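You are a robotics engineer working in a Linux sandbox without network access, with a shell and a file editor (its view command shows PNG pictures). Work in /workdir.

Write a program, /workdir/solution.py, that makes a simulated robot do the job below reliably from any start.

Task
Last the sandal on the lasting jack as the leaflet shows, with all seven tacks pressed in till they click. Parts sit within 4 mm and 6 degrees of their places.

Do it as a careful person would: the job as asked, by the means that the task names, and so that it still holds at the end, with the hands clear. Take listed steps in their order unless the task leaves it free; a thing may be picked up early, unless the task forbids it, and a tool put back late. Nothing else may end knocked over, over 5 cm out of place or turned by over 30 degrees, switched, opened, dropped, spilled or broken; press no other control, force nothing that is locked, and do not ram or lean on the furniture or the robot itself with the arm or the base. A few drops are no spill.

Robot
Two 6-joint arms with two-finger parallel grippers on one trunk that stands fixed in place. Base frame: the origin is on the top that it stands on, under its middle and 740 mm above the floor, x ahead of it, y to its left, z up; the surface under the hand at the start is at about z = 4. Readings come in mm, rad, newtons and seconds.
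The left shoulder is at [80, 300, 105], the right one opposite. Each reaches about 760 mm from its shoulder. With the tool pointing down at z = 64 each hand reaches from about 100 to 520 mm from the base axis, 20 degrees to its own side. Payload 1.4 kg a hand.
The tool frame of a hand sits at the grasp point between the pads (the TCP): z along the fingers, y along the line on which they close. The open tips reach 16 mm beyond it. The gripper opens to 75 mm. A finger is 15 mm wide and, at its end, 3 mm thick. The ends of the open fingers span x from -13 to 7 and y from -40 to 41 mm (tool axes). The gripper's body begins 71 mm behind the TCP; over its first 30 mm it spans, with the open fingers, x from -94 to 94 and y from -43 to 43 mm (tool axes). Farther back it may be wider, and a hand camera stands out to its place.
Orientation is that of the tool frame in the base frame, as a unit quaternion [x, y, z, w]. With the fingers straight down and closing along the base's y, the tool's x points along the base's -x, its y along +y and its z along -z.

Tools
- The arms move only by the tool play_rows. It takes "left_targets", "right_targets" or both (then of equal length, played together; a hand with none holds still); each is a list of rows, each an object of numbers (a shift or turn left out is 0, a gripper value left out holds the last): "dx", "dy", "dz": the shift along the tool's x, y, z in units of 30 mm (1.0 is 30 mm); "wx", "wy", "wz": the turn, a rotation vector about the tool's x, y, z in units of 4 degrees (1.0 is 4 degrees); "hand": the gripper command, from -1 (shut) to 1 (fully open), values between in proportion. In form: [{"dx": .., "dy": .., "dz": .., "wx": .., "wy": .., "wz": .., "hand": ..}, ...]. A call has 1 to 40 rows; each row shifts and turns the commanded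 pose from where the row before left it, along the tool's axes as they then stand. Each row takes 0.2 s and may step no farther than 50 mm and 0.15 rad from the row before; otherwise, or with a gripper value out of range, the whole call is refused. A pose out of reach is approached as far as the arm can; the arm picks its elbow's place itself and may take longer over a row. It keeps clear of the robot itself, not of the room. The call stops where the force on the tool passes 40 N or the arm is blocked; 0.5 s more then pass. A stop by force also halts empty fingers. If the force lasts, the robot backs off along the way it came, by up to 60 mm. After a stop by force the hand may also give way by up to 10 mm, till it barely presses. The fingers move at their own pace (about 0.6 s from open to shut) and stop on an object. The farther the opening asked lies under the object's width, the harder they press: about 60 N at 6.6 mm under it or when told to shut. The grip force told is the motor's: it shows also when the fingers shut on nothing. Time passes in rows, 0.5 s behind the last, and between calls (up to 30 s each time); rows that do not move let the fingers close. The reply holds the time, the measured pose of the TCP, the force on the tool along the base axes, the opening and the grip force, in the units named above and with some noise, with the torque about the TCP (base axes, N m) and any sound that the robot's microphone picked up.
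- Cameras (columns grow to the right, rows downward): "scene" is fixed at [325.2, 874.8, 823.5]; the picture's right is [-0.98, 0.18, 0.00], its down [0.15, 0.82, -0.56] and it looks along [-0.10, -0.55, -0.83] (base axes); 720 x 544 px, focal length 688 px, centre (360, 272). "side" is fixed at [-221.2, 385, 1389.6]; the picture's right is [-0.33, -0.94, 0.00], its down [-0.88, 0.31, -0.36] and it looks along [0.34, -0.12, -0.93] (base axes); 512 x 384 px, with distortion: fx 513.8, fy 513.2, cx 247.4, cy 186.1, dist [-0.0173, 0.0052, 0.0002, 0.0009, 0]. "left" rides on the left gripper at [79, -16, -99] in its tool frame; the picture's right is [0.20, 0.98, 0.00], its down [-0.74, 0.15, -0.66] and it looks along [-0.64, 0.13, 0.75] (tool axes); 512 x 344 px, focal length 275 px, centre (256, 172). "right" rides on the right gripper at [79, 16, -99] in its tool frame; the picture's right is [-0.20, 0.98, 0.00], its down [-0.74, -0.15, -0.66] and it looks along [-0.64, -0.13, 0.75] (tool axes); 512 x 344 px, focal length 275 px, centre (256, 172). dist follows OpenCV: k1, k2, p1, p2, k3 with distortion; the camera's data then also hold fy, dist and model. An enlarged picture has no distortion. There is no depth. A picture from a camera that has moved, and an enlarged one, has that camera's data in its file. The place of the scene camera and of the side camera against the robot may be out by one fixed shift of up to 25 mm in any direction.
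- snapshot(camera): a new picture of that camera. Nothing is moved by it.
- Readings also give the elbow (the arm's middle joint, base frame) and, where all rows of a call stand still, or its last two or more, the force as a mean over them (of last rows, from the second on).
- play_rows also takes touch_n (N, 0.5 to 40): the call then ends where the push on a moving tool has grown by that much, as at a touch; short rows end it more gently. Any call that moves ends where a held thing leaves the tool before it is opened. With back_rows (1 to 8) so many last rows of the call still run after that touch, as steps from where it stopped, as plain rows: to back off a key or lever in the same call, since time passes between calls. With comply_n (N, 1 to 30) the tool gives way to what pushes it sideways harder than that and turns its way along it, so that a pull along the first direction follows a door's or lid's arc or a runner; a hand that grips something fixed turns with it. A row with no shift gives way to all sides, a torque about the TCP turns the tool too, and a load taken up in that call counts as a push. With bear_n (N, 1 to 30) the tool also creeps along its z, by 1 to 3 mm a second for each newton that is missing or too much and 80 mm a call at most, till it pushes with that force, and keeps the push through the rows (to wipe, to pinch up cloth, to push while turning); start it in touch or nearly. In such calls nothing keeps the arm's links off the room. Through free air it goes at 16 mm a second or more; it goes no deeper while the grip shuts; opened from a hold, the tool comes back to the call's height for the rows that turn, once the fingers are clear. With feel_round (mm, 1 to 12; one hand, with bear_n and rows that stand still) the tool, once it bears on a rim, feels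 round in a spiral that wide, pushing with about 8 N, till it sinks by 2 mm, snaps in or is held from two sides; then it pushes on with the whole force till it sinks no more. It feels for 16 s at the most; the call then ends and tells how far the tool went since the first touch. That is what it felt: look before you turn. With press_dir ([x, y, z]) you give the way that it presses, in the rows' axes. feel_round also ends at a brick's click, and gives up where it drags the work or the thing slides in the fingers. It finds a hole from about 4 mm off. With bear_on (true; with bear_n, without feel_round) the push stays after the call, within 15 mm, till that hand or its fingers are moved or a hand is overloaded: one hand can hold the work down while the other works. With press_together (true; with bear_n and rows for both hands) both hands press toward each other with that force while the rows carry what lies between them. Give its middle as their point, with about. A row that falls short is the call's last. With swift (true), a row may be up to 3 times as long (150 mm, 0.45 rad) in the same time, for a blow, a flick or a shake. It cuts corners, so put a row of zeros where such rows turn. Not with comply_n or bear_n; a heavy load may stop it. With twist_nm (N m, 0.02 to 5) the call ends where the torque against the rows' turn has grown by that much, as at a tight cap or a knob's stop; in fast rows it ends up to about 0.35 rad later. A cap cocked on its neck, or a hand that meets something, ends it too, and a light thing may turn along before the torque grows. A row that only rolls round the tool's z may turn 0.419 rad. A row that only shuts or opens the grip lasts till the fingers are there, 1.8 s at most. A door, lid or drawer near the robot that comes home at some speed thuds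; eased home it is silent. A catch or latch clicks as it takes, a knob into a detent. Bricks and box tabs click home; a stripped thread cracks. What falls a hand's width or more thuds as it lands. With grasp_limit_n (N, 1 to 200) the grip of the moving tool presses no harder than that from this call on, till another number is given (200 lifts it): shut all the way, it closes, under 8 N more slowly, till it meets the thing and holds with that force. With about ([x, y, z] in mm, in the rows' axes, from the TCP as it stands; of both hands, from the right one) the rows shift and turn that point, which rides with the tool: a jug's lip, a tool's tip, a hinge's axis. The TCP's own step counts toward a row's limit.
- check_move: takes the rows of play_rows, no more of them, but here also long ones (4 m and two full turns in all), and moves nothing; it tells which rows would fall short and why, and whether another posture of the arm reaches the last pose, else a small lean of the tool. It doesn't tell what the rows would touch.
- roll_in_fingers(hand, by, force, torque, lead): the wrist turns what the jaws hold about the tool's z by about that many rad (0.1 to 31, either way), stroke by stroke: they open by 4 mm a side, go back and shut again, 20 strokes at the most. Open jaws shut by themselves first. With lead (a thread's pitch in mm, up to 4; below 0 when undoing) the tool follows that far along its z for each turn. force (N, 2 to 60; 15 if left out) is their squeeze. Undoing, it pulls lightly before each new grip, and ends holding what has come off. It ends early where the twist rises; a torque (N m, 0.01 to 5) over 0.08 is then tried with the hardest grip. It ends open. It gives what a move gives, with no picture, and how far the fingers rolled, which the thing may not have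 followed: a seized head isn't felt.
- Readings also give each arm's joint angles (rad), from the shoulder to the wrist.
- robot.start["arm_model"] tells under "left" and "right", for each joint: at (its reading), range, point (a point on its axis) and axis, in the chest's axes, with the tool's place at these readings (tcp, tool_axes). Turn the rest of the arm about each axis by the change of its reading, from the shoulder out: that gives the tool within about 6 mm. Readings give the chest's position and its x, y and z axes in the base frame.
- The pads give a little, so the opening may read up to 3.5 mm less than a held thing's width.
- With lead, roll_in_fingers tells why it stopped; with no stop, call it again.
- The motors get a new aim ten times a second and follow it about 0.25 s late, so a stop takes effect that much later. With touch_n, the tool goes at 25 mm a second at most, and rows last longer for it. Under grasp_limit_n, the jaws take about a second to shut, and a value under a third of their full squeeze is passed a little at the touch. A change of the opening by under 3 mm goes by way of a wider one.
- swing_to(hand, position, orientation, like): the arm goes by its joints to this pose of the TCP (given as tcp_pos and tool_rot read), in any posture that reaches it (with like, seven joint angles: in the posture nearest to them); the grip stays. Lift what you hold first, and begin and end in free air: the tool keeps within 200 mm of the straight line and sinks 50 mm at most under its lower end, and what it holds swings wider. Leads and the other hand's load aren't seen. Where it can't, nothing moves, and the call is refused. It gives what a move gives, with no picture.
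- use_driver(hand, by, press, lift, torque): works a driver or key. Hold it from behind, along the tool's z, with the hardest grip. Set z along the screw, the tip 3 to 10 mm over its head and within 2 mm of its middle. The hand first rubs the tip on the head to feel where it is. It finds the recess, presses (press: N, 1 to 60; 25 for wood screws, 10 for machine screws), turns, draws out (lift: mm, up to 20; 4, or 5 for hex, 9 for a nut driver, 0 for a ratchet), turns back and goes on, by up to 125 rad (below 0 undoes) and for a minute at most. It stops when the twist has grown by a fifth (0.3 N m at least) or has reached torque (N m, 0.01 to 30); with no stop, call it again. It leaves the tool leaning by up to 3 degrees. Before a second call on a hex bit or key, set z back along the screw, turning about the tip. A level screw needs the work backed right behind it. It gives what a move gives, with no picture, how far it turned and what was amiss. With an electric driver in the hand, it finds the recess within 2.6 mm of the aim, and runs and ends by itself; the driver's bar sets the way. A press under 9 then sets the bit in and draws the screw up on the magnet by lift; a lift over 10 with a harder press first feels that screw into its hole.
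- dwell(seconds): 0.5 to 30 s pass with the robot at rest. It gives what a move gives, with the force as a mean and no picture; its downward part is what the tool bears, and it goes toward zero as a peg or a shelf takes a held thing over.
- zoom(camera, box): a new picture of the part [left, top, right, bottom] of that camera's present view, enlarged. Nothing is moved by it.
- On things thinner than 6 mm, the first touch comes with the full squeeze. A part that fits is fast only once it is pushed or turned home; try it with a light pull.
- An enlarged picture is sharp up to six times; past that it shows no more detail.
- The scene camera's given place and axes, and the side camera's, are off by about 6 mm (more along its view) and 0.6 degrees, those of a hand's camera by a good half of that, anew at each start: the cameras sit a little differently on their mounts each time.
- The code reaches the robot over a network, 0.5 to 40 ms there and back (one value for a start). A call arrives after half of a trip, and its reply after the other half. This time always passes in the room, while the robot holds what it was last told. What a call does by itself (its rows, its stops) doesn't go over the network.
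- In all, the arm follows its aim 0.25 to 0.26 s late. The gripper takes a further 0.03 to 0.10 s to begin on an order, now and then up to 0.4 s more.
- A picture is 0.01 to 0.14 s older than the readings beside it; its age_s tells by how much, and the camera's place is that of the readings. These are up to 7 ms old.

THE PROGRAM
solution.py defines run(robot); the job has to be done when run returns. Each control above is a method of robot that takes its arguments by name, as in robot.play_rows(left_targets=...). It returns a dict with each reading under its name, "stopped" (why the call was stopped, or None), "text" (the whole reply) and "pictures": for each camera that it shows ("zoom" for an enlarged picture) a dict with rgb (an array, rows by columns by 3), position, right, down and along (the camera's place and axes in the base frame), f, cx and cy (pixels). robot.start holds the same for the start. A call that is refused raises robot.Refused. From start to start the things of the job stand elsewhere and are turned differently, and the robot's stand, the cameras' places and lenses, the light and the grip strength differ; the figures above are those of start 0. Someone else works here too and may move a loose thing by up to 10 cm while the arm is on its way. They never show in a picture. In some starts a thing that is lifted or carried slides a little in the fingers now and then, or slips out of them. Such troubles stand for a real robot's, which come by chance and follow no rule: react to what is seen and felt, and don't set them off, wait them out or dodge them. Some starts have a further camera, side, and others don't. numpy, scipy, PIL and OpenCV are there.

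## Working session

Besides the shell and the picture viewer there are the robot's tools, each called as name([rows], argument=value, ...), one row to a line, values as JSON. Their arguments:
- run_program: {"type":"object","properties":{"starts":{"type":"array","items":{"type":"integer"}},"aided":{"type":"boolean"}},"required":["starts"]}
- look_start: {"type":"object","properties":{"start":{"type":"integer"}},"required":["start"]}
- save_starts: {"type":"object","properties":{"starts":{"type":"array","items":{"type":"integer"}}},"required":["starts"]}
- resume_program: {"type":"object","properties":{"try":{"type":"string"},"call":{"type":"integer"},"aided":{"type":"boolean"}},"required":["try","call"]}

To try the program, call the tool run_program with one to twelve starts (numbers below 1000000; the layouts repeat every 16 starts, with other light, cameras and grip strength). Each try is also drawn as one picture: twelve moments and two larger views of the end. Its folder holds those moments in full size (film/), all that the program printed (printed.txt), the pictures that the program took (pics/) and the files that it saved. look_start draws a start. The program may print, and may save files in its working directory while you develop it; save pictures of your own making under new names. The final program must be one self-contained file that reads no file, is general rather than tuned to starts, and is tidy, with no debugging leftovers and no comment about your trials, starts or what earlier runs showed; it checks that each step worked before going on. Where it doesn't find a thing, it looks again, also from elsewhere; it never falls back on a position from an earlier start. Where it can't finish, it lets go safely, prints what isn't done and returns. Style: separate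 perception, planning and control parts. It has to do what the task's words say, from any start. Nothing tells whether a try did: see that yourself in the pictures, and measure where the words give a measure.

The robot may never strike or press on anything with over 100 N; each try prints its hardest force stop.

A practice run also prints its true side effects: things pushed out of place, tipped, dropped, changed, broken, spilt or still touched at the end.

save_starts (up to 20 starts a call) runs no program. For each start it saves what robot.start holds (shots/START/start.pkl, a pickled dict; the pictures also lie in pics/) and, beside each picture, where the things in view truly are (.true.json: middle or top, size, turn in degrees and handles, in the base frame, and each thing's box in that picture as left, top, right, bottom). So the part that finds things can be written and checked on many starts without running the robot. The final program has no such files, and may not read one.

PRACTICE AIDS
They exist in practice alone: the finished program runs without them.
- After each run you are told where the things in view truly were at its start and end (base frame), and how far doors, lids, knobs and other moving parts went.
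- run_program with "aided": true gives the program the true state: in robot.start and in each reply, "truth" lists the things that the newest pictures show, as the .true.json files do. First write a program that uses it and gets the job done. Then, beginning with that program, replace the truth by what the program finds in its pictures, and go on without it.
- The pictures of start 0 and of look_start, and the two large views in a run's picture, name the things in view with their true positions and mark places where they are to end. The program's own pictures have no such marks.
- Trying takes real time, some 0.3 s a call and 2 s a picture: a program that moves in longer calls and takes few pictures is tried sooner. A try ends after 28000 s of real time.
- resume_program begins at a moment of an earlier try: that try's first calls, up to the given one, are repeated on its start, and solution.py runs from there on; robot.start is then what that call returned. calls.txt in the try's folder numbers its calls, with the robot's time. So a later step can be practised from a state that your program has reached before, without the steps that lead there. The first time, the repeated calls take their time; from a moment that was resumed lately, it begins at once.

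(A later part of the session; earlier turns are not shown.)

```bash
cd /workdir && cat src/e_arm.py
```

```text
# ======================================================================
# Control: one arm with its gripper and its camera
# ======================================================================

class Trouble(Exception):
    """A step did not go as planned."""


class Stopped(Trouble):
    """The robot ended a move before its last row."""


def eased(length):
    """The shares of a way at which its rows end; the length is given in longest rows."""
    for count in itertools.count(1):
        k = np.arange(count)
        pace = np.minimum(np.minimum((k + 1) / 2.2, ((count - k) / 3.6) ** 1.6), 1)
        if pace.sum() >= length:
            return np.cumsum(pace) / pace.sum()


class Arm:
    """Poses and joint angles are the true ones, by the calibration, unless they are called readings."""

    STIFFNESS = np.array([80, 80, 80, 10, 10, 10.0])        # N m / rad
    FRICTION = np.array([2.6, 5.5, 5.5, 4.5, 2.8, 2.7]) / 1000      # rad by which a moving joint trails
    STICTION = np.array([6, 10, 12, 10, 10, 8]) / 1000              # and by which a resting one may stick
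    PARK = np.array([-0.5, 0.1, 1.4, 1.0, 1.57, 0])

    def __init__(self, robot, name):
        self.robot, self.name = robot, name
        self.kin = Kinematics(robot.start["arm_model"][name], np.round(np.array(robot.start["chest position"]) / 5) * 5)
        self.heading, self.bias, self.stand, self.held, self.in_hand = np.zeros(6), np.zeros(6), 0, None, None
        self.grasp = self.partner = None
        self.lens, self.mounts, self.barred, self.trail = robot.start["pictures"][name], [], [], []
        self.snapped = self.thudded = False     # what has been heard while this arm moved
        self.read(robot.start)
        self.command, self.parked = self.kin.forward(self.q_read), False
        self.calibration = Calibration(self.kin, inv(self.reading) @ told_pose(self.lens))
        self.balls = hand_balls(np.sign(self.calibration.told_mount[1, 3]))

    def read(self, reply):
        self.reading = pose(reply[self.name + "_tcp_pos"], Rotation.from_quat(reply[self.name + "_tool_rot"]).as_matrix())
        self.q_read = self.kin.inverse(self.kin.level @ self.reading)
        self.opening, self.force = reply[self.name + "_opening"], np.array(reply[self.name + "_ft_force"])

    @property
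    def q(self):
        return self.q_read + self.calibration.error(self.q_read, self.heading)

    @property
    def pose(self):
        return self.kin.forward(self.q)

    @property
    def camera(self):
        return self.pose @ self.calibration.mount()

    def learn_camera(self, views):
        """Takes the camera's told mount and its colour cast from all its pictures so far."""
        mounts = np.array(self.mounts)
        self.calibration.told_mount = pose(mounts[:, :3, 3].mean(0), Rotation.from_matrix(mounts[:, :3, :3]).mean().as_matrix())
        self.calibration.bench_hue = bench_hue(views)
        for view in views:
            view.update()

    def level(self, change):
        self.kin.level, self.command = change @ self.kin.level, change @ self.command

    def margin(self, q):
        """How far (rad) postures are from the joints' ends, and from those that the robot does not allow."""
        margin = np.array(self.kin.margin(q - self.calibration.values[:6]))
        folded = (margin > 0) & ((q[..., 2] > 2.0) | (np.abs(q[..., 0]) > 1.5))
        if folded.any():
            room = guarded_room(self.kin, q[folded], 20) - 60 * np.maximum(q[folded][:, 2] - 2.45, 0)
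            margin[folded] = np.minimum(margin[folded], LEAST_MARGIN + (room + 22) / 190)
        for barred in self.barred:
            margin = np.minimum(margin, joint_span(q, barred) / 200 - 0.1)
        return margin

    def hold(self, thing, in_hand=None):
        self.held, self.in_hand = thing, in_hand
        if thing:
            thing.pose = self.pose @ in_hand

    def give(self, q, force, point):
        """By how much the joints' commands must lead for a force (N) on the world at a point of the tool."""
        points, axes, tool = self.kin.joint_lines(q)
        return np.cross(axes, apply(tool, point) - points) @ force / 1000 / self.STIFFNESS

    def carrying(self, q):
        if not self.held or self.held.part is not LAST:
            return 0
        return self.give(q, LAST_WEIGHT * Z, apply(self.in_hand, LAST_BALANCE))

    def rows(self, commands):
        steps = [inv(a) @ b for a, b in zip([self.command, *commands], commands)]
        values = [np.r_[step[:3, 3] / 30, rotvec(step) / (4 * DEG)].tolist() for step in steps]
        return [dict(zip(("dx", "dy", "dz", "wx", "wy", "wz"), row)) for row in values]

    def play(self, commands, opening=None, **options):
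        """Plays commanded poses as rows; a step that is too long for a row takes several."""
        steps = [(a, b, int(np.divide(gap(a, b), (49, 0.145)).max()) + 1) for a, b in zip([self.command, *commands], commands)]
        rows = self.rows([blend(a, b, (k + 1) / count) for a, b, count in steps for k in range(count)])
        self.command = commands[-1]
        if opening is not None:
            rows[0]["hand"] = float(np.clip(2 * opening / OPEN - 1, -1, 1))
        self.stand, self.parked = self.stand + 1, False
        for first in range(0, len(rows), 40):
            reply = self.robot.play_rows(**{self.name + "_targets": rows[first:first + 40]}, **options)
            self.read(reply)
            self.partner.read(reply)
            heard = " ".join(line for line in reply["text"].splitlines() if "heard" in line)
            self.snapped |= "snap" in heard or "click" in heard
            self.thudded |= "thud" in heard
            if reply["stopped"]:
                self.command = self.kin.forward(self.q_read)
                raise Stopped(f"the {self.name} arm was stopped: {reply['stopped']}")

    def follow(self, path, opening=None, press=None, free=True):
        """Goes through postures, one a row. Each joint's command leads by what its friction and its load take.

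        press adds a lead for each row. Only a free arm learns from where it comes to rest.
        """
        q, start, heading, commands = self.q, self.q_read, self.heading, []
        lead = self.kin.inverse(self.command) - self.q_read - self.carrying(q) - self.bias
        lead = np.clip(lead, -self.STICTION, self.STICTION)
        for k, target in enumerate(path):
            way = np.sign(target - q) * (np.abs(target - q) > 0.0005)
            lead = np.where(way == 0, lead, way * np.maximum(way * lead, self.FRICTION))
            q, heading = np.where(way == 0, q, target), np.where(way == 0, heading, way)
            reading = q - self.calibration.error(q, heading)
            commands.append(reading + lead + self.bias + self.carrying(q) + (0 if press is None else press[k]))
        servo = dict(arm=self.name, before=self.q_read, old=self.kin.inverse(self.command), commands=np.array(commands), target=path[-1] - self.calibration.error(path[-1], heading), bias=self.bias, carrying=self.carrying(q), free=free, press=press)  #D
        self.check(np.array(commands))
        before = start if len(path) < 3 else reading - 0.01 * heading
        self.heading = self.heading if len(path) < 3 else heading
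        try:
            self.play(self.kin.forward(np.array(commands)), opening)
        finally:
            self.heading = np.clip(self.heading + (self.q_read - before) / self.calibration.PLAY[0], -1, 1)
            if self.held:
                self.held.pose = self.pose @ self.in_hand
        keep_servo(dict(servo, after=self.q_read))  #D
        if free:
            lead, moved = commands[-1] - self.q_read - self.carrying(q), self.q_read - start
            trust = np.where(np.abs(moved).max() > 0.1, 0.6, 0.3) * (moved * heading > 0.002)
            self.bias = self.bias + trust * (lead - heading * self.FRICTION - self.bias)
            self.bias = np.clip(self.bias, lead - self.STICTION, lead + self.STICTION).clip(-0.06, 0.06)

    def check(self, postures):
        """Asks the robot about a way that leads close to its own body, and bars the postures that it refuses."""
        rooms = guarded_room(self.kin, postures, self.opening)
        if rooms.min() < 40:
            some = postures[::-1][::len(postures) // 40 + 1][::-1]
            if "fall short" in self.robot.check_move(**{self.name + "_targets": self.rows(self.kin.forward(some))})["text"]:
                self.barred.append(postures[rooms.argmin()] + self.q - self.q_read)
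                raise Trouble(f"the {self.name} arm may not go so near the robot")

    def may_reach(self, tool, opening):
        """Asks the robot about a tool pose close to its own body, and bars the posture if it is refused."""
        q = self.kin.inverse(tool)
        if guarded_room(self.kin, q, opening) > 30:
            return True
        if abs(opening - self.opening) > 3:
            self.grip(opening)
        rows = self.rows([self.kin.forward(q - self.calibration.error(q) + self.bias)])
        allowed = "no clear posture" not in self.robot.check_move(**{self.name + "_targets": rows})["text"]
        self.barred += [q] * (not allowed)
        say("  may reach", self.name, tool[:3, 3].round(), allowed)  #D
        return allowed

    def paced(self, postures, step):
        """Rows along a fine chain of postures that start and end gently."""
        if np.isnan(postures).any() or self.margin(postures[1:]).min() < min(self.margin(postures[0]), 0) - 0.01:
            raise Trouble(f"the {self.name} arm cannot reach that far")
        tools = self.kin.forward(postures)
        gaps = np.array([gap(a, b) for a, b in zip(tools, tools[1:])])
        run = np.r_[0, np.cumsum(np.max(gaps / [step, min(0.125, step / 180)], 1) + 1e-9)]
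        marks = eased(run[-1]) * run[-1]
        return np.column_stack([np.interp(marks, run, joint) for joint in postures.T])

    def travel(self, route, opening=None):
        step, self.trail = 26 if self.held and self.held.part is LAST else 43, []
        self.follow(np.concatenate([self.paced(np.linspace(a, b, 30), step) for a, b in zip([self.q] + route, route)]), opening)

    def line(self, poses, step):
        poses = [self.pose] + list(poses)
        self.trail += poses[:-1]
        fine = [blend(a, b, share) for a, b in zip(poses, poses[1:]) for share in np.arange(6) / 6] + poses[-1:]
        return self.paced(self.kin.inverse(np.array(fine)), step)

    def move(self, poses, step=14, opening=None, free=True):
        """Moves the tool in straight lines through poses."""
        self.follow(self.line(poses, step), opening, free=free)

    def back_out(self, step=8):
        """Goes back, without the loops, along the straight moves made since the tool was last in free air."""
        poses, k = [self.pose], len(self.trail)
        while k > 0:
            k = next((n for n in range(k) if gap(self.trail[n], poses[-1])[0] < 9), k - 1)
            poses.append(self.trail[k])
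        if len(poses) > 1:
            self.move(poses[1:], step, free=False)
        self.trail = []

    def settle(self, T, point=(0, 0, 8), within=0.5, along=Z, tries=8, free=True):
        """Nudges the arm till a point of the tool is where the pose T puts it; along one direction it may be farther off.

        The joints stick and slip, so each nudge uses only the few that promise the least scatter.
        """
        weights = np.eye(3) - 0.7 * np.outer(along, along)
        for attempt in range(tries):
            q, now = self.q, self.pose
            miss = np.r_[weights @ (apply(T, point) - apply(now, point)), 25 * rotvec(T @ inv(now))]
            say("    settle", miss.round(1))  #D
            if np.linalg.norm(miss) > 4 or np.linalg.norm(miss[3:]) > 0.8:
                self.move([T], 8, free=free)
                if attempt and np.linalg.norm(miss[:3]) > 4 and gap(now, self.pose)[0] < 0.6:
                    raise Trouble(f"the {self.name} hand is held up")
            elif np.linalg.norm(miss[:3]) < within * (1 + attempt / 10):
                break
            else:
                points, axes, _ = self.kin.joint_lines(q)
                levers, best = np.c_[np.cross(axes, apply(now, point) - points) @ weights, 25 * axes], (np.inf, 0)
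                for joints in (list(c) for n in (1, 2, 3) for c in itertools.combinations(range(6), n)):
                    turns = np.zeros(6)
                    turns[joints] = np.linalg.lstsq(levers[joints].T, miss, rcond=None)[0]
                    cost = ((turns @ levers - miss) ** 2).sum() + ((0.0016 * levers[joints]) ** 2).sum() + 200 * turns @ turns
                    best = (cost, turns) if cost < best[0] else best
                self.follow([q + best[1]], free=free)

    def grip(self, opening, force=200):
        self.play([self.command], opening, grasp_limit_n=force)

    def touch_down(self, direction, expected, most=8.0):
        """Creeps along a direction till the tool is held up, about the expected distance on. Returns how far it went."""
        start, ahead = self.pose, expected + 1.5
        while True:
            self.move([shifted(start, ahead * direction)], 4, free=False)
            gone = np.dot(self.pose[:3, 3] - start[:3, 3], direction)
            say("  touch", round(ahead, 1), round(gone, 1), self.force)  #D
            if ahead - gone > 1.4 or ahead > expected + most:
                return gone
            ahead += 2.0

    def press(self, poses, point, force, step=4):
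        """Moves through poses while a point of the tool pushes with a force (N). A soft posture may give up under it."""
        path = self.line(poses, step)
        path = np.r_[path, path[-1:]]
        shares = np.minimum(0.5 + np.arange(len(path)) / 4, 1)
        with contextlib.suppress(Stopped):
            self.follow(path, press=np.outer(shares, self.give(path[-1], force, point)), free=False)

    def relax(self):
        """Takes away what the command leads by, so that the tool presses on nothing."""
        self.play([self.kin.forward(self.q_read + self.bias + self.carrying(self.q))])

    def look(self, points=None, border=6.0):
        """A picture, enlarged so that it just holds these points with a border (mm) around them."""
        width, height = self.lens["rgb"].shape[1::-1]
        span = width
        if points is not None:
            seen = apply(inv(self.camera), points)
            depth = np.maximum(seen[:, 2:], 30)
            pixels = self.lens["f"] * seen[:, :2] / depth + [self.lens["cx"], self.lens["cy"]]
            margin = self.lens["f"] * border / depth
            low, high = np.maximum((pixels - margin).min(0), 0), np.minimum((pixels + margin).max(0), [width, height])
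            span = max(((high - low) * [1, width / height]).max(), width / 6)
        if span > 0.85 * width:
            picture = self.robot.snapshot(camera=self.name)["pictures"][self.name]
        else:
            size = np.array([span, span * height / width])
            corner = np.clip((low + high - size) / 2, 0, [width, height] - size)
            picture = self.robot.zoom(camera=self.name, box=[float(v) for v in np.r_[corner, corner + size]])["pictures"]["zoom"]
        self.mounts.append(inv(self.reading) @ told_pose(picture))
        view = View(picture, self.calibration, self.heading, self.hand, self.beside)
        keep_view(self, view)  #D
        return view

    @property
    def hand(self):
        return Hand(self.name, (self.name, self.stand), self.pose, self.opening, self.held and (self.held.part.mesh, self.in_hand))

    @property
    def beside(self):
        return None if self.partner.parked else self.partner.hand

    def viewpoint(self, q):
        return Viewpoint(self.lens, self.calibration.mount(), self.hand._replace(tool=self.kin.forward(q)), self.beside)
```

```bash
cd /workdir && sed -n 310,352p src/d2_transfer.py; cat src/f_look.py; grep -n "touching" src/b2_grasps.py
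```

```text
            continue
        if other.lies_on(thing) and np.isfinite(pick_cost(scene, other)):
            return other
        if cost > 4 and pick_cost(scene.with_only(scene.lying([other])), thing) < cost - 3 and pick_cost(scene, other) < cost - 1:
            return other
    return None


def scrapes(part, poses, obstacles, room=-1.5):
    return obstacles.ball_room(carried(np.array(poses), part.cloud[::4]), 0.0).min() < room


def goal_site(scene, thing, place):
    """The ways onto the jack or the last for a thing whose place is given in the last's frame."""
    part = thing.part
    last = scene.jack @ LAST_ON_JACK if part is LAST else scene.thing(LAST).pose
    hard, least = Obstacles(scene.hard_clouds([thing], close=True)), None
    if part in (VAMP, BAND):
        stops, ways, least = np.array([250, 236, 222, 211, 204, 196]), [], 4
        hard = hard.eased(-1.4)
        for lift in (3, 6, 8):
            way = np.array([pose([x, 0, TAB_TOP + lift + np.interp(x, [210, 236], [0, 2.5])]) for x in stops])
            clear = part_obstacles(LAST).ball_room(carried(way, part.cloud[::3]), 0.0).min(1)
            ways.append(way[:max(np.cumprod(clear > 1.7).sum(), least)])
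    elif part is HEEL:
        ways = [shifted(place, [(-32, 0, 9), (-18, 0, 5), (-6, 0, 3), (0, 0, 0)])]
    else:
        ways = [lifted(place, {LAST: (58, 41, 20, 0), INSOLE_PART: (36, 13, 5.2), SHANK_PART: (28, 10, 0), TACK: (34, 16.5, 2)}[part])]
    spares = (22, 10) if part in (LAST, INSOLE_PART, HEEL) else (12, 7)
    soft = Obstacles(scene.soft_clouds([thing]), -1e4)
    return Site(part, [last @ way @ turn for way in ways for turn in part.turns], hard, soft, least, spares)


def slide_sites(scene, thing, place):
    """Where a strap or the heel piece hangs on the last, and its way from there to its place."""
    part, last = thing.part, scene.thing(LAST).pose
    grasps = None if part is HEEL else tab_grasps(VAMP_RIMS if part is VAMP else BAND_RIMS, SHEET, touching=True)
    along = (inv(last) @ thing.pose)[0, 3] - place[0, 3]
    way = last @ shifted(place, np.outer([1, 0.5, 0], X * along))
    hard = Obstacles(scene.hard_clouds([thing], close=True))
    return [Site(part, [poses], hard, None, least, (14, 8), grasps) for poses, least in ((thing.pose[None], 1), (way, 2))]




# ======================================================================
# Control: moving the arms about, and looking for things
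# ======================================================================

SURVEY = {"left": [(0.22, -0.25, 1.81, 1.37, 1.15, 0.24), (0.47, -0.21, 1.64, 1.14, 0.95, 1.48), (0.49, 0.06, 1.76, 0.82, 1.03, 1.55),
                   (0.69, 0.43, 1.12, 1.17, 0.94, 1.37), (0.82, 0.06, 1.45, 1.41, 1.42, 1.76), (0.91, 0.01, 1.64, 1.12, 2.12, -1.0),
                   (0.89, -0.52, 2.07, 1.07, 2.08, -1.6), (1.01, 0.09, 1.66, 1.33, 2.24, -1.75)],
          "right": [(0.55, 0.39, 1.16, 1.36, 1.0, 0.4), (0.56, -0.44, 1.81, 1.34, 1.18, 0.81), (0.27, -0.41, 2.15, 0.96, 0.96, 1.76),
                    (0.18, 0.01, 1.53, 1.36, 0.84, 1.66), (0.79, 0.53, 1.02, 1.45, 0.97, 1.18), (1.02, -0.07, 1.84, 1.42, 2.29, -0.94),
                    (0.97, 0.3, 1.35, 0.98, 2.23, -1.72), (1.03, -0.41, 1.74, 1.31, 2.1, -1.69)]}


class Lookout:
    """Moves the arms through free air and keeps the scene up to date."""

    def __init__(self, robot):
        self.robot = robot
        self.arms = [Arm(robot, "left"), Arm(robot, "right")]
        self.arms[0].partner, self.arms[1].partner = self.arms[::-1]
        self.scene = Scene(self.arms)
        self.views = []     # the pictures of the bench taken since anything on it was last moved

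    def make_way(self, arm):
        if not arm.partner.parked and not arm.partner.held:
            self.park(arm.partner)

    def go(self, arm, q, opening=None):
        if q is not Arm.PARK:
            self.make_way(arm)
        if arm.margin(q) < 0:
            raise Trouble(f"the {arm.name} arm cannot reach that far")
        load = apply(arm.in_hand, arm.held.part.sketch) if arm.held else None
        route = plan_route(arm, q, max(arm.opening, opening or 0), self.scene.around(arm), load)
        if route is None:
            raise Trouble(f"the {arm.name} arm finds no free route")
        arm.travel(route, opening)

    def reach(self, arm, tool, opening=None):
        self.go(arm, arm.kin.inverse(tool), opening)

    def park(self, arm):
        self.go(arm, Arm.PARK)
        arm.parked = True

    def survey(self):
        """Calibrates the arms on the bench, finds the jack, and levels the base frame by it."""
        for arm in self.arms:
            arm.travel([arm.q - [0, 0.27, 0, 0, 0, 0]])
        for turn in (0, 0.25, -0.25):
            for arm in self.arms:
                for q in SURVEY[arm.name]:
                    self.go(arm, np.array(q) + [turn, 0, 0, 0, 0, 0])
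                    self.views.append(arm.look())
                arm.learn_camera([view for view in self.views if view.calibration is arm.calibration])
            support = calibrate(self.views)
            jack = find_jack(self.views)
            say("calibration", support, "jack", jack.merit, jack.pose[:3, 3])  #D
            if np.median(support) > 40 and jack.merit > 0.5:
                break
        else:
            raise Trouble("the lasting jack is not to be seen")
        self.scene.jack = pose(jack.pose[:3, 3] * [1, 1, 0], rot(Z * math.atan2(jack.pose[1, 0], jack.pose[0, 0])))
        for arm in self.arms:
            arm.level(self.scene.jack @ inv(jack.pose))
        for view in self.views:
            view.update()

    def peek(self, middle, radius, earlier=(), zoom=False):
        """A picture of a place from a free hand, from another side than the earlier ones."""
        plan = plan_view(self.scene, [arm for arm in self.arms if not arm.held], middle, radius, earlier)
        if plan is None:
            return []
        self.go(*plan, OPEN)
        self.views.append(plan[0].look(middle[None] if zoom else None, 1.5 * radius + 12))
        return self.views[-1:]

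    def cover(self, hunting=False, visited=None, most=8):
        """Takes pictures of the parts of the bench that the present ones show least."""
        visited = [] if visited is None else visited
        for _ in range(most):
            place, lack = blind_spot(self.views, self.scene.jack, self.scene.footprints(), visited, hunting)
            say("  blind spot", place.round(), round(lack, 2))  #D
            if lack < 0.3 and not hunting:
                break
            self.peek(place, 70, best_views(self.views, place, 30, 2))
            visited.append(place)

    def examine(self, part, middle, expected=(), without=()):
        """The best fit of a part near a place, from close pictures of two sides."""
        views = self.peek(middle, part.radius, zoom=True)
        views += self.peek(middle, part.radius, views, zoom=True)
        blockers = [(BENCH, self.scene.jack)] + [(t.part.mesh, t.pose) for t in self.scene.lying(without) if t.part is not TACK]
        fit = Search(part, middle, views, [(LEAFLET, self.scene.jack)], blockers).best(expected)
        say("  examined", part.name, middle.round(), part.middle(fit.pose).round(), round(fit.support, 2), round(fit.merit, 2))  #D
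        return fit

    def view_sandal(self):
        middle = apply(self.scene.thing(LAST).pose, LAST.centre * [1, 1, 0])
        views = self.peek(middle, 75, zoom=True)
        return views + self.peek(middle, 75, views, zoom=True)

    def take_stock(self, part, rejected, **where):
        """Adds to the scene what the present pictures show of a kind of part; doubtful ones get a closer look."""
        for fit in self.scene.find(part, self.views, self.scene.missing(part), rejected, **where):
            middle = part.middle(fit.pose)
            if 0.42 < fit.merit < SURE:
                fit = self.examine(part, middle, [fit.pose])
            twin = any(t.part is part and np.linalg.norm(t.middle - part.middle(fit.pose)) < 9 for t in self.scene.lying())
            if fit.merit > 0.68 and not twin:
                self.scene.things.append(Thing(part, fit.pose))
            else:
                rejected.append(middle)

    def find_missing(self, needed, rounds=6):
        """Looks for all that is not in the scene, till at least the needed kind of part is at hand."""
        rejected, visited = collections.defaultdict(list), []
        self.cover(most=12)
        for attempt in range(rounds):
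            for part in (LAST, INSOLE_PART, HEEL, BAND, VAMP, SHANK_PART, TACK):
                if self.scene.missing(part) > 0:
                    self.take_stock(part, rejected[part], everywhere=attempt % 3 == 2)
                if self.scene.missing(part) > 0 and attempt % 3 == 1 and any(t.placed for t in self.scene.things):
                    self.view_sandal()
                    self.take_stock(part, rejected[part], on_sole=True)
            at_hand = any(t.part is needed and not t.placed for t in self.scene.things)
            if at_hand and (attempt >= 2 or not any(self.scene.missing(part) > 0 for part in PARTS)):
                return
            self.cover(True, visited, 2)
        raise Trouble(f"no {needed.name} is to be seen")
7:Grasp = collections.namedtuple("Grasp", "pose width approach touching cost")
11:def grasps_across(centre, closing, approach, width, reach, tilts=TILTS, cost=0.0, touching=False):
24:        grasps.append(Grasp(pose(origin, R), width, approach, touching, cost + 0.4 * (tilt / 45) ** 2))
38:    grasps = grasps_across((86, 0, 0), Y, -Z, 52.2, INSOLE, cost=2.0, touching=True)
46:            for g in grasps_across((x, 0, 0), Y, -Z, 16, SHANK, (-40, -25, 0, 25, 40), cost, touching=True)]
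49:def tab_grasps(rims, reach, touching=False):
52:    return [g for side in (-1, 1) for g in grasps_across((0, side * middle, 0), X, -Z, width, reach, touching=touching)]
```

```bash
cd /workdir && sed -n '/ 66 .*PICK tack/,/STEP last None 3/p' runs/044_start19/log.txt | cut -c1-200; ls runs/044_start19/o | sed -n '/^006[6-9]\|^007[0-2]/p'; cat ov
```

```text
  66  174s cpu 56| PICK tack left width 11.9 open 35.9 cost 0.19+1.25 [ 0.56  0.02 -0.83]
  68  178s cpu 56|   refit tack 0.0 0.0 [0. 0. 0.] [ 0.  0. -0.] [-0. -0.  0.]
  72  185s cpu 57|   examined tack [369.  31.   6.] [370.  31.   4.] 0.97 1.02
  72  185s cpu 57| TROUBLE the tack is not where it was
  72  185s cpu 57| CHECKPOINT after step
  72  185s cpu 57| STEP last None 3
0068_refit.jpg
#!/usr/bin/env python
import sys,glob,cv2,numpy as np
d=sorted(glob.glob('/workdir/runs/%s*'%(sys.argv[1] if sys.argv[1]!='-' else '[0-9]')))[-1]
if '_start' not in sys.argv[1] or True:
    ex=[x for x in glob.glob('/workdir/runs/'+sys.argv[1])]; d=ex[0] if ex else d
fs=[f for p in sys.argv[2:] for f in sorted(glob.glob(d+'/o/'+(p.zfill(4) if p.isdigit() else p)+'*'))][-9:]
print([f.split('/')[-1][:-4] for f in fs])
ims=[cv2.putText(cv2.imread(f),f.split('/')[-1][:-4],(3,14),0,0.5,(0,255,255),1) for f in fs]
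cols=min(len(ims),3 if len(ims)!=4 else 2); h,w=ims[0].shape[:2]; o=np.zeros((-(-len(ims)//cols)*h,cols*w,3),np.uint8)
for k,i in enumerate(ims): o[k//cols*h:k//cols*h+h,k%cols*w:k%cols*w+w]=i
if cols==3 and len(ims)>3: o=cv2.resize(o,None,fx=.85,fy=.85,interpolation=cv2.INTER_AREA)
cv2.imwrite('/tmp/a.png',o)
```

```bash
cd /workdir && ./ov 044_start19 0068 && cat src/c2_fit.py
```

```text
['0068_refit']


# ======================================================================
# Perception: fitting a shape's edges to pictures
# ======================================================================

def tones(view, blur):
    """Brightness and two hue channels, scaled so that shadows count less than changes of colour."""
    blur = 2 ** round(math.log2(max(blur, 0.7) / 0.7)) * 0.7
    if blur not in view.cache:
        rgb = cv2.GaussianBlur(view.rgb.astype(np.float32), (0, 0), blur)
        r, g, b = cv2.split(rgb)
        total = r + g + b + 60
        view.cache[blur] = cv2.merge([np.sqrt(total) * 5, (r - g) * 420 / total, (r + g - 2 * b) * 170 / total])
    return view.cache[blur]


def covered(points, triangles, slack):
    """Which points lie behind one of the triangles; all in the camera's frame."""
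    triangles = triangles[(triangles[:, :, 2] > 5).all(1)]
    if not len(triangles) or not len(points):
        return np.zeros(len(points), bool)
    flat, corners = points[:, :2] / points[:, 2:], triangles[..., :2] / triangles[..., 2:]
    volume = np.linalg.det(triangles)
    near = ((corners.max(1) > flat.min(0)) & (corners.min(1) < flat.max(0))).all(1) & (volume < -1e-3)
    shares = points.astype(np.float32) @ np.linalg.inv(triangles[near]).transpose(2, 1, 0).astype(np.float32)
    within = shares.min(0) > 1e-5
    return (within & (shares.sum(0) > 1 + slack / points[:, 2:])).any(1)


class Outline:
    """Points along those edges of a posed shape that a view shows."""

    def __init__(self, mesh, T, view, blockers=(), spacing=5.0, own_hand=False):
        to_camera = inv(view.pose) @ T
        eye = inv(to_camera)[:3, 3]
        ends, sides, crease = mesh.edges
        facing = np.einsum("eki,ei->ek", sides, unit(eye - mesh.points[ends[:, 0]]))
        rim = (facing[:, 0] > 0) != (facing[:, 1] > 0)
        corners = apply(to_camera, mesh.points)
        use = (rim | crease & (facing.min(1) > 0.12)) & (corners[ends, 2] > 10).all(1)
        ends, rim, outward = ends[use], rim[use], sides[use].sum(1)
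        pixels = view.f * corners[ends, :2] / corners[ends, 2:]
        run = pixels[:, 1] - pixels[:, 0]
        reach = np.cumsum(np.r_[0, np.linalg.norm(run, axis=1)])
        marks = np.arange(spacing / 2, reach[-1], spacing)
        edge = np.searchsorted(reach, marks) - 1
        share = ((marks - reach[edge]) / (reach[edge + 1] - reach[edge]))[:, None]
        c = corners[ends[edge, 0]] * (1 - share) + corners[ends[edge, 1]] * share
        normals = unit(run[edge] @ np.array([[0, -1], [1, 0]]))
        beyond = c + 0.1 * outward[edge] @ to_camera[:3, :3].T
        normals *= np.where(((beyond[:, :2] / beyond[:, 2:] - c[:, :2] / c[:, 2:]) * normals).sum(1) < 0, -1, 1)[:, None]
        pixels = view.f * c[:, :2] / c[:, 2:] + view.centre
        keep = np.ones(len(c), bool)
        keep[covered(c, corners[mesh.faces], 0.6)] = False
        self.possible = int(keep.sum())
        keep &= view.inside(pixels, 2)
        for other, where in list(blockers) + ([] if own_hand else view.blockers()):
            if other is not mesh:
                keep[keep] = ~covered(c[keep], apply(inv(view.pose) @ where, other.points)[other.faces], 1.0)
        self.ends, self.share, self.rim = ends[edge][keep], share[keep], rim[edge][keep]
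        self.pixels, self.normals, self.depth = pixels[keep], normals[keep], c[keep, 2]
        self.points = self.on(mesh)

    def on(self, mesh):
        return mesh.points[self.ends[:, 0]] * (1 - self.share) + mesh.points[self.ends[:, 1]] * self.share

    def profiles(self, view, reach):
        """Offsets along the normals, and how strong an edge of the picture is at each (0 to 1, at peaks only)."""
        step = max(0.5, reach / 12)
        offsets = np.arange(-round(reach / step) - 2, round(reach / step) + 3) * step
        image, along = tones(view, step), self.normals @ np.array([[0, 1], [-1, 0]])
        line = self.pixels[:, None] + offsets[:, None] * self.normals[:, None]
        strip = sum(cv2.remap(image, (line + k * max(step, 1.2) * along[:, None]).astype(np.float32), None,
                              cv2.INTER_LINEAR, borderMode=cv2.BORDER_REPLICATE) for k in (-1, 0, 1)) / 3
        slope = np.linalg.norm(strip[:, 2:] - strip[:, :-2], axis=2) * max(step, 1.0) ** 0.7 / step
        left, middle, right = slope[:, :-2], slope[:, 1:-1], slope[:, 2:]
        peak = (middle >= left) & (middle > right)
        where = offsets[2:-2] + step * np.where(peak, 0.5 * (left - right) / np.minimum(left - 2 * middle + right, -1e-6), 0)
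        strength = middle ** 2 / (middle ** 2 + 5.0 ** 2) * (middle / (slope.max(1, keepdims=True) + 1e-6)) ** 0.7
        return where, strength * peak


def pull_to_edges(where, strength, moved, sigma):
    """For outline points that have moved so far: the distance to their edges, and a weight."""
    apart = moved[:, None] - where
    odds = strength * np.exp(-0.5 * (apart / sigma) ** 2)
    total = odds.sum(1)
    return (odds * apart).sum(1) / (total + 1e-9), total / (total + 0.12), odds.max(1)


class Fit:
    """A shape's pose, the share of its outline that the pictures confirm, and how many whole outlines they show."""

    def __init__(self, T, support=0.0, seen=0.0):
        self.pose, self.support, self.seen, self.merit = T, support, seen, support


class Body:
    """A shape to be fitted. sigma tells how far it may stray from its pose, along and about the base axes.

    For a shape in a hand (the holder is the arm's name), the pose and the axes are those of the tool frame.
    """

    def __init__(self, mesh, T, sigma, holder=None):
        self.mesh, self.pose, self.sigma, self.holder = mesh, T, np.array(sigma, float), holder
        self.centre = (mesh.points.min(0) + mesh.points.max(0)) / 2

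    def frame(self, view):
        return view.hand_of(self.holder).tool if self.holder else np.eye(4)

    def scale(self, view):
        return view.f / max(np.linalg.norm(apply(self.frame(view) @ self.pose, self.centre) - view.pose[:3, 3]), 30)

    def strays(self, T):
        """How far a pose strays, in sigmas, and how that changes with a twist of the pose."""
        R = T[:3, :3]
        stray = np.r_[apply(T, self.centre) - apply(self.pose, self.centre), rotvec(R @ self.pose[:3, :3].T)]
        return stray / self.sigma, np.block([[R, R @ np.cross(self.centre, np.eye(3))], [np.zeros((3, 3)), R]]) / self.sigma[:, None]


def fit_shapes(bodies, views, reach, blockers=(), samples=260, own_hand=False, offsets=None):
    """Moves shapes by up to about reach (mm) till their edges lie on those of the pictures.

    The result holds for the arm as it stood in the last view; at the other stands, the arms may have been a little off.
    If offsets are given (a pose for each stand), the fit starts from them and brings them up to date.
    """
    poses, own, datum = [body.pose for body in bodies], 6 * len(bodies), views[-1].hand
    pivot = pose(apply(bodies[0].frame(views[-1]) @ poses[0], bodies[0].centre))
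    holders = [body.holder for body in bodies if body.holder]
    hands = {hand.stand: hand for view in views[::-1] for hand in [view.hand] + [view.hand_of(name) for name in holders]}
    stands, slips = list(hands), np.zeros((len(hands), 6))
    looseness = [min(0.5 + gap(hand.tool, datum.tool)[0] / 200, 1) if hand.name == datum.name else 1.9 if offsets is None else 4
                 for hand in hands.values()]
    stiffness = 1 / np.outer([1e-3] + looseness[1:], [0.6] * 3 + [0.12 * DEG] * 3).ravel() ** 2
    for k, stand in enumerate(stands):
        if k and stand in (offsets or ()):
            offset = inv(pivot) @ offsets[stand] @ pivot
            slips[k] = np.r_[offset[:3, 3], rotvec(offset)]

    def slipped(n, view):
        """The stands that bear on where a view shows a body, each with its sign."""
        holding = [(stands.index(view.hand_of(bodies[n].holder).stand), 1)] if bodies[n].holder else []
        return [(stands.index(view.stand), -1)] + holding

    def placed(n, view):
        return pivot @ twist(sum(sign * slips[k] for k, sign in slipped(n, view))) @ inv(pivot) @ bodies[n].frame(view) @ poses[n]

    floor, fits = 2.5 / max(body.scale(view) for body in bodies for view in views), [Fit(T) for T in poses]
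    for level in np.geomspace(max(reach, floor), floor, int(math.log(max(reach / floor, 1)) / 0.6) + 2):
        found = []
        for (n, body), view in itertools.product(enumerate(bodies), views):
            others = [(other.mesh, placed(m, view)) for m, other in enumerate(bodies) if not other.holder]
            spacing = max(2.5, min(np.ptp(body.mesh.points, axis=0).max() * body.scale(view), 500) * 5 / samples)
            outline = Outline(body.mesh, placed(n, view), view, list(blockers) + others, spacing, own_hand)
            if len(outline.points) > 3:
                pixels = max(level * body.scale(view), 2.5)
                found.append((n, view, outline, pixels) + outline.profiles(view, pixels * 1.3))
        for narrow in (0.55, 0.42, 0.32):
            H, pull = np.diag(np.r_[np.zeros(own), stiffness]), np.r_[np.zeros(own), stiffness * slips.ravel()]
            tally = np.zeros((len(bodies), 3))
            for n, view, outline, pixels, where, strength in found:
                T = placed(n, view)
                c = apply(inv(view.pose) @ T, outline.points)
                flat = c[:, :2] / c[:, 2:]
                moved = ((view.f * flat + view.centre - outline.pixels) * outline.normals).sum(1)
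                miss, weight, best = pull_to_edges(where, strength, moved, narrow * pixels)
                push = view.f / c[:, 2:] * np.c_[outline.normals, -(outline.normals * flat).sum(1)] @ view.pose[:3, :3].T
                J = np.zeros((len(c), len(H)))
                J[:, 6 * n:6 * n + 6] = np.c_[push @ T[:3, :3], np.cross(outline.points, push @ T[:3, :3])]
                for k, sign in slipped(n, view):
                    J[:, own + 6 * k:own + 6 * k + 6] += sign * np.c_[push, np.cross(apply(inv(pivot) @ T, outline.points), push)]
                weighted = J.T * weight / (narrow * pixels * 1.5) ** 2
                H, pull = H + weighted @ J, pull + weighted @ miss
                tally[n] += np.minimum(best * 2, 1).sum(), len(c), len(c) / outline.possible
            for n, body in enumerate(bodies):
                stray, J = body.strays(poses[n])
                H[6 * n:6 * n + 6, 6 * n:6 * n + 6] += J.T @ J
                pull[6 * n:6 * n + 6] += J.T @ stray
            steps = -np.linalg.solve(H, pull).reshape(-1, 6)
            poses, slips = [T @ twist(step) for T, step in zip(poses, steps)], slips + steps[len(bodies):]
            fits = [Fit(T, good / max(count, 1), seen) for T, (good, count, seen) in zip(poses, tally)]
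    if offsets is not None:
        offsets.update({stand: pivot @ twist(slip) @ inv(pivot) for stand, slip in zip(stands, slips)})
    for n, fit in enumerate(fits):  #D
        fit.slips = {s: v.round(1)[:3].tolist() for s, v in zip(stands, slips)}  #D
        fit.drawn = {view: placed(n, view) for view in views}  #D
    return fits


def fit_shape(mesh, T, views, reach, sigma, blockers=(), holder=None, **options):
    return fit_shapes([Body(mesh, T, sigma, holder)], views, reach, blockers, **options)[0]
```

View /tmp/a.png

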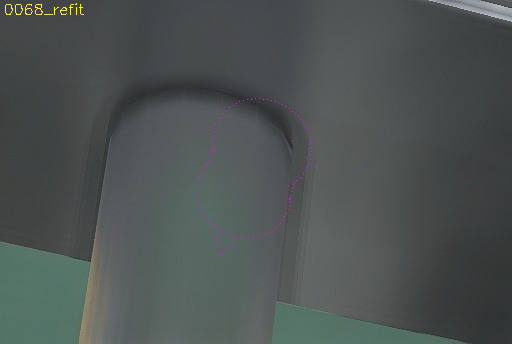

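```bash
cd /workdir && sed -n '/STEP shank None 1/,/STEP shank None 4/p' runs/044_start22/log.txt | sed 's/ cpu *[0-9]*|/|/; s/  */ /g' | cut -c1-170 | grep -v "blind\|found"; echo; tail -32 runs/044_start30/log.txt | sed 's/ cpu *[0-9]*|/|/; s/  */ /g' | cut -c1-200 | grep -v "settle\|\^\|~~"
```

```text
 167 305s| STEP shank None 1
 170 311s| may reach right [ 177. -134. 16.] False
 173 317s| may reach left [ 168. -150. 18.] True
 173 317s| PICK shank left width 16.0 open 40.0 cost 0.76+0.00 [-0.05 -0.07 -1. ]
 176 324s| refit shank 0.93 1.0 [ 1.2 -0.4 -0.1] [ 0.3 -1.3 -0.1] [ 0.1 0.4 -0.1]
 179 326s| refit shank 0.78 2.0 [0.7 2.6 0.8] [2.5 0.7 1. ] [-0.2 -0.4 0.3]
 181 328s| settle [ 1.1 -10. -12. -0.7 0.1 -0. ]
 183 330s| settle [ 1.1 -9.8 -12.1 -0.7 0.1 -0. ]
 185 331s| settle [-7. 4. -0.8 0.6 0.3 -0. ]
 187 333s| settle [-6. 8. -0.7 0.6 0.5 -0.1]
 189 334s| TROUBLE the left hand is held up
 189 334s| CHECKPOINT after step
 196 350s| audit 0.8 [-0.5 2.7 -0.6] [ 1.1 -0.3 -0.9]
 196 350s| audit insole 0.76 1.67 0.28 [ 0.1 -0.4 -0.3] [0.1 0. 0.1]
 196 350s| STEP shank None 2
 198 352s| may reach left [ 170. -148. 19.] True
 198 352s| PICK shank left width 16.0 open 40.0 cost 0.72+0.00 [-0.04 -0.07 -1. ]
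 201 355s| refit shank 0.64 1.0 [ 0.9 1.7 -3.1] [ 2.2 0. -2.9] [ 1.3 1.9 -7.2]
 204 377s| may reach right [ 162. -158. 18.] False
 206 387s| may reach left [ 164. -156. 17.] True
 206 387s| PICK shank left width 16.0 open 40.0 cost 1.07+5.30 [-0.08 -0.09 -0.99]
 209 394s| refit shank 0.64 1.0 [ 0.2 -0.1 -0.2] [ 0.1 -0.2 -0.2] [0.8 0.7 0.4]
 212 396s| refit shank 0.61 2.0 [-0.1 -0. 0.1] [-0.1 0.1 0.1] [ 0.4 -0.8 0.1]
 214 398s| settle [ 0.9 -3.6 -10.8 0.1 0.2 -0.2]
 216 399s| settle [ 1. -3.6 -10.7 0.1 0.3 -0.1]
 218 401s| settle [ 0.3 -3.7 -10.9 0.1 0.2 -0.1]
 220 402s| settle [ -0.1 -4.1 -10.8 0.1 0.2 -0.1]
 224 405s| touch 4.0 -0.7 [-0.2 0.9 6.3]
 225 408s| shut shank 0.3 44.6 for 16.0 [ -1.7 4.3 -19.5] [-2.4 -0.5 0.3]
 234 418s| examined shank [ 175. -151. 1.] [ 175. -139. 2.] 0.86 0.79
 234 418s| TROUBLE the shank is not held as it should be
 234 418s| CHECKPOINT after step
 238 430s| audit 0.89 [-0.1 -3.3 4.2] [ 1.5 1.3 -0.1]
 238 430s| audit insole 0.93 1.54 0.18 [ 0. -0.1 0.5] [ 0.3 0.1 -0. ]
 238 430s| STEP shank None 3
 240 454s| may reach right [ 165. -151. 18.] False
 240 454s| TROUBLE no hand can get at the shank
 240 454s| CHECKPOINT after step
 244 467s| audit 0.8 [ 1.4 0.2 -3.5] [-1.2 -1.1 -0. ]
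 244 467s| audit insole 0.87 1.58 0.41 [-0.2 -0.1 0.4] [ 0.2 0.1 -0. ]
 244 467s| STEP shank None 4

 188 368s| found shank [ 124. -328. 32.] [ 146. -353. 49.] 0.72 0.53
 188 368s| found shank [364. -53. 32.] [368. -61. 28.] 0.0 -0.48
 194 377s| examined shank [ 146. -353. 49.] [ 92. -366. 48.] 0.24 0.23
 194 377s| blind spot [539. 67. 2.] 0.72
 197 388s| blind spot [373. -39. 2.] 0.57
 199 390s| found shank [ 111. -316. 27.] [ 115. -310. 39.] 0.32 0.31
 199 390s| found shank [ 246. -167. 32.] [ 245. -170. 31.] 0.8 0.46
 199 390s| found shank [ 109. -344. 27.] [ 109. -340. 33.] 0.29 0.27
 199 390s| found shank [ 229. -188. 2.] [ 248. -169. 25.] 0.65 0.29
 199 390s| found shank [ 620. -255. 32.] [ 591. -238. 44.] 0.4 0.28
 203 409s| examined shank [ 245. -170. 31.] [ 245. -219. 62.] 0.23 -0.16
 207 419s| found shank [288. -90. 138.] [291. -97. 136.] 0.9 0.87
 207 419s| Traceback (most recent call last):
 File "solution.py", line 3301, in run
 main(job)
 File "solution.py", line 3314, in main
 job.do(); job.withdraw(); say("DONE"); print("DONE")
 File "solution.py", line 3207, in do
 self.do_step(*step)
 File "solution.py", line 3181, in do_step
 report(self) #D
 File "solution.py", line 3309, in report
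 for t in job.scene.things: say(' THING', t.part.name, t.middle.round(), 'tilt', round(math.degrees(math.acos(np.clip(t.pose[2, 2], -1, 1)))), 'placed' * t.placed)
TypeError: can't multiply sequence by non-int of type 'numpy.bool'

 207 419s| CHECKPOINT end
 207 419s| real 507.44394040107727
```

```bash
cd /workdir && sed -n '/STEP shank None 1/,$p' runs/044_start30/log.txt | sed 's/ cpu *[0-9]*|/|/; s/  */ /g' | cut -c1-170 | grep -v "settle\|blind\|found" | head -24; sed -n '/STEP last None 1/,/STEP last None 2/p' runs/044_start30/log.txt | sed 's/ cpu *[0-9]*|/|/; s/  */ /g' | cut -c1-100 | grep "THING\|examined"; grep -n "^ 18[0-9]\|^ 21[0-9]" runs/044_start22/log.txt | grep -i text | head -3; ls runs/044_start22/film | head -20
```

```text
 162 295s| STEP shank None 1
 194 377s| examined shank [ 146. -353. 49.] [ 92. -366. 48.] 0.24 0.23
 203 409s| examined shank [ 245. -170. 31.] [ 245. -219. 62.] 0.23 -0.16
 207 419s| Traceback (most recent call last):
 File "solution.py", line 3301, in run
 main(job)
 ~~~~^^^^^
 File "solution.py", line 3314, in main
 job.do(); job.withdraw(); say("DONE"); print("DONE")
 ~~~~~~^^
 File "solution.py", line 3207, in do
 self.do_step(*step)
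 ~~~~~~~~~~~~^^^^^^^
 File "solution.py", line 3181, in do_step
 report(self) #D
 ~~~~~~^^^^^^
 File "solution.py", line 3309, in report
 for t in job.scene.things: say(' THING', t.part.name, t.middle.round(), 'tilt', round(math.degrees(math.acos(np.clip(t.pose[2, 2], -1, 1)))), 'placed' * t.placed)
 ~~~~~~~~~^~~~~~~~~~
TypeError: can't multiply sequence by non-int of type 'numpy.bool'

 207 419s| CHECKPOINT end
 207 419s| real 507.44394040107727
 49 115s| examined vamp strap [ 87. -166. 11.] [ 93. -168. 10.] 0.84 0.69
 54 129s| examined shank [ 447. -215. 13.] [ 446. -214. 13.] 1.0 0.61
 58 142s| examined tack [ 94. -50. 5.] [ 95. -50. 7.] 0.9 0.91
 68 167s| examined shank [ 447. -215. 14.] [ 445. -215. 13.] 0.99 0.64
 76 182s| examined shank [251. 46. 9.] [239. 37. 7.] 0.69 0.33
 76 182s| THING last [489. 65. 25.] tilt 23 
 76 182s| THING insole [ 419. -136. 15.] tilt 4 
 76 182s| THING heel piece [136. 66. 16.] tilt 3 
 76 182s| THING toe band [ 329. -129. 13.] tilt 12 
 76 182s| THING vamp strap [ 93. -168. 10.] tilt 90 
 76 182s| THING tack [136. 230. 6.] tilt 90 
 76 182s| THING tack [351. -55. 5.] tilt 89 
 76 182s| THING tack [377. 28. 5.] tilt 90 
 76 182s| THING tack [191. 67. 3.] tilt 90 
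 76 182s| THING tack [328. 262. 6.] tilt 89 
 76 182s| THING tack [154. -17. 6.] tilt 90 
 76 182s| THING tack [ 95. -50. 7.] tilt 90 
00_0s.png
01_22s.png
02_51s.png
03_85s.png
04_125s.png
05_168s.png
06_214s.png
07_256s.png
08_324s.png
09_398s.png
10_526s.png
11_600s.png
```

```bash
cd /workdir && ./ov 044_start22 0176 0179 0201 0212
```

```text
['0176_refit', '0179_refit', '0201_refit', '0212_refit']
```

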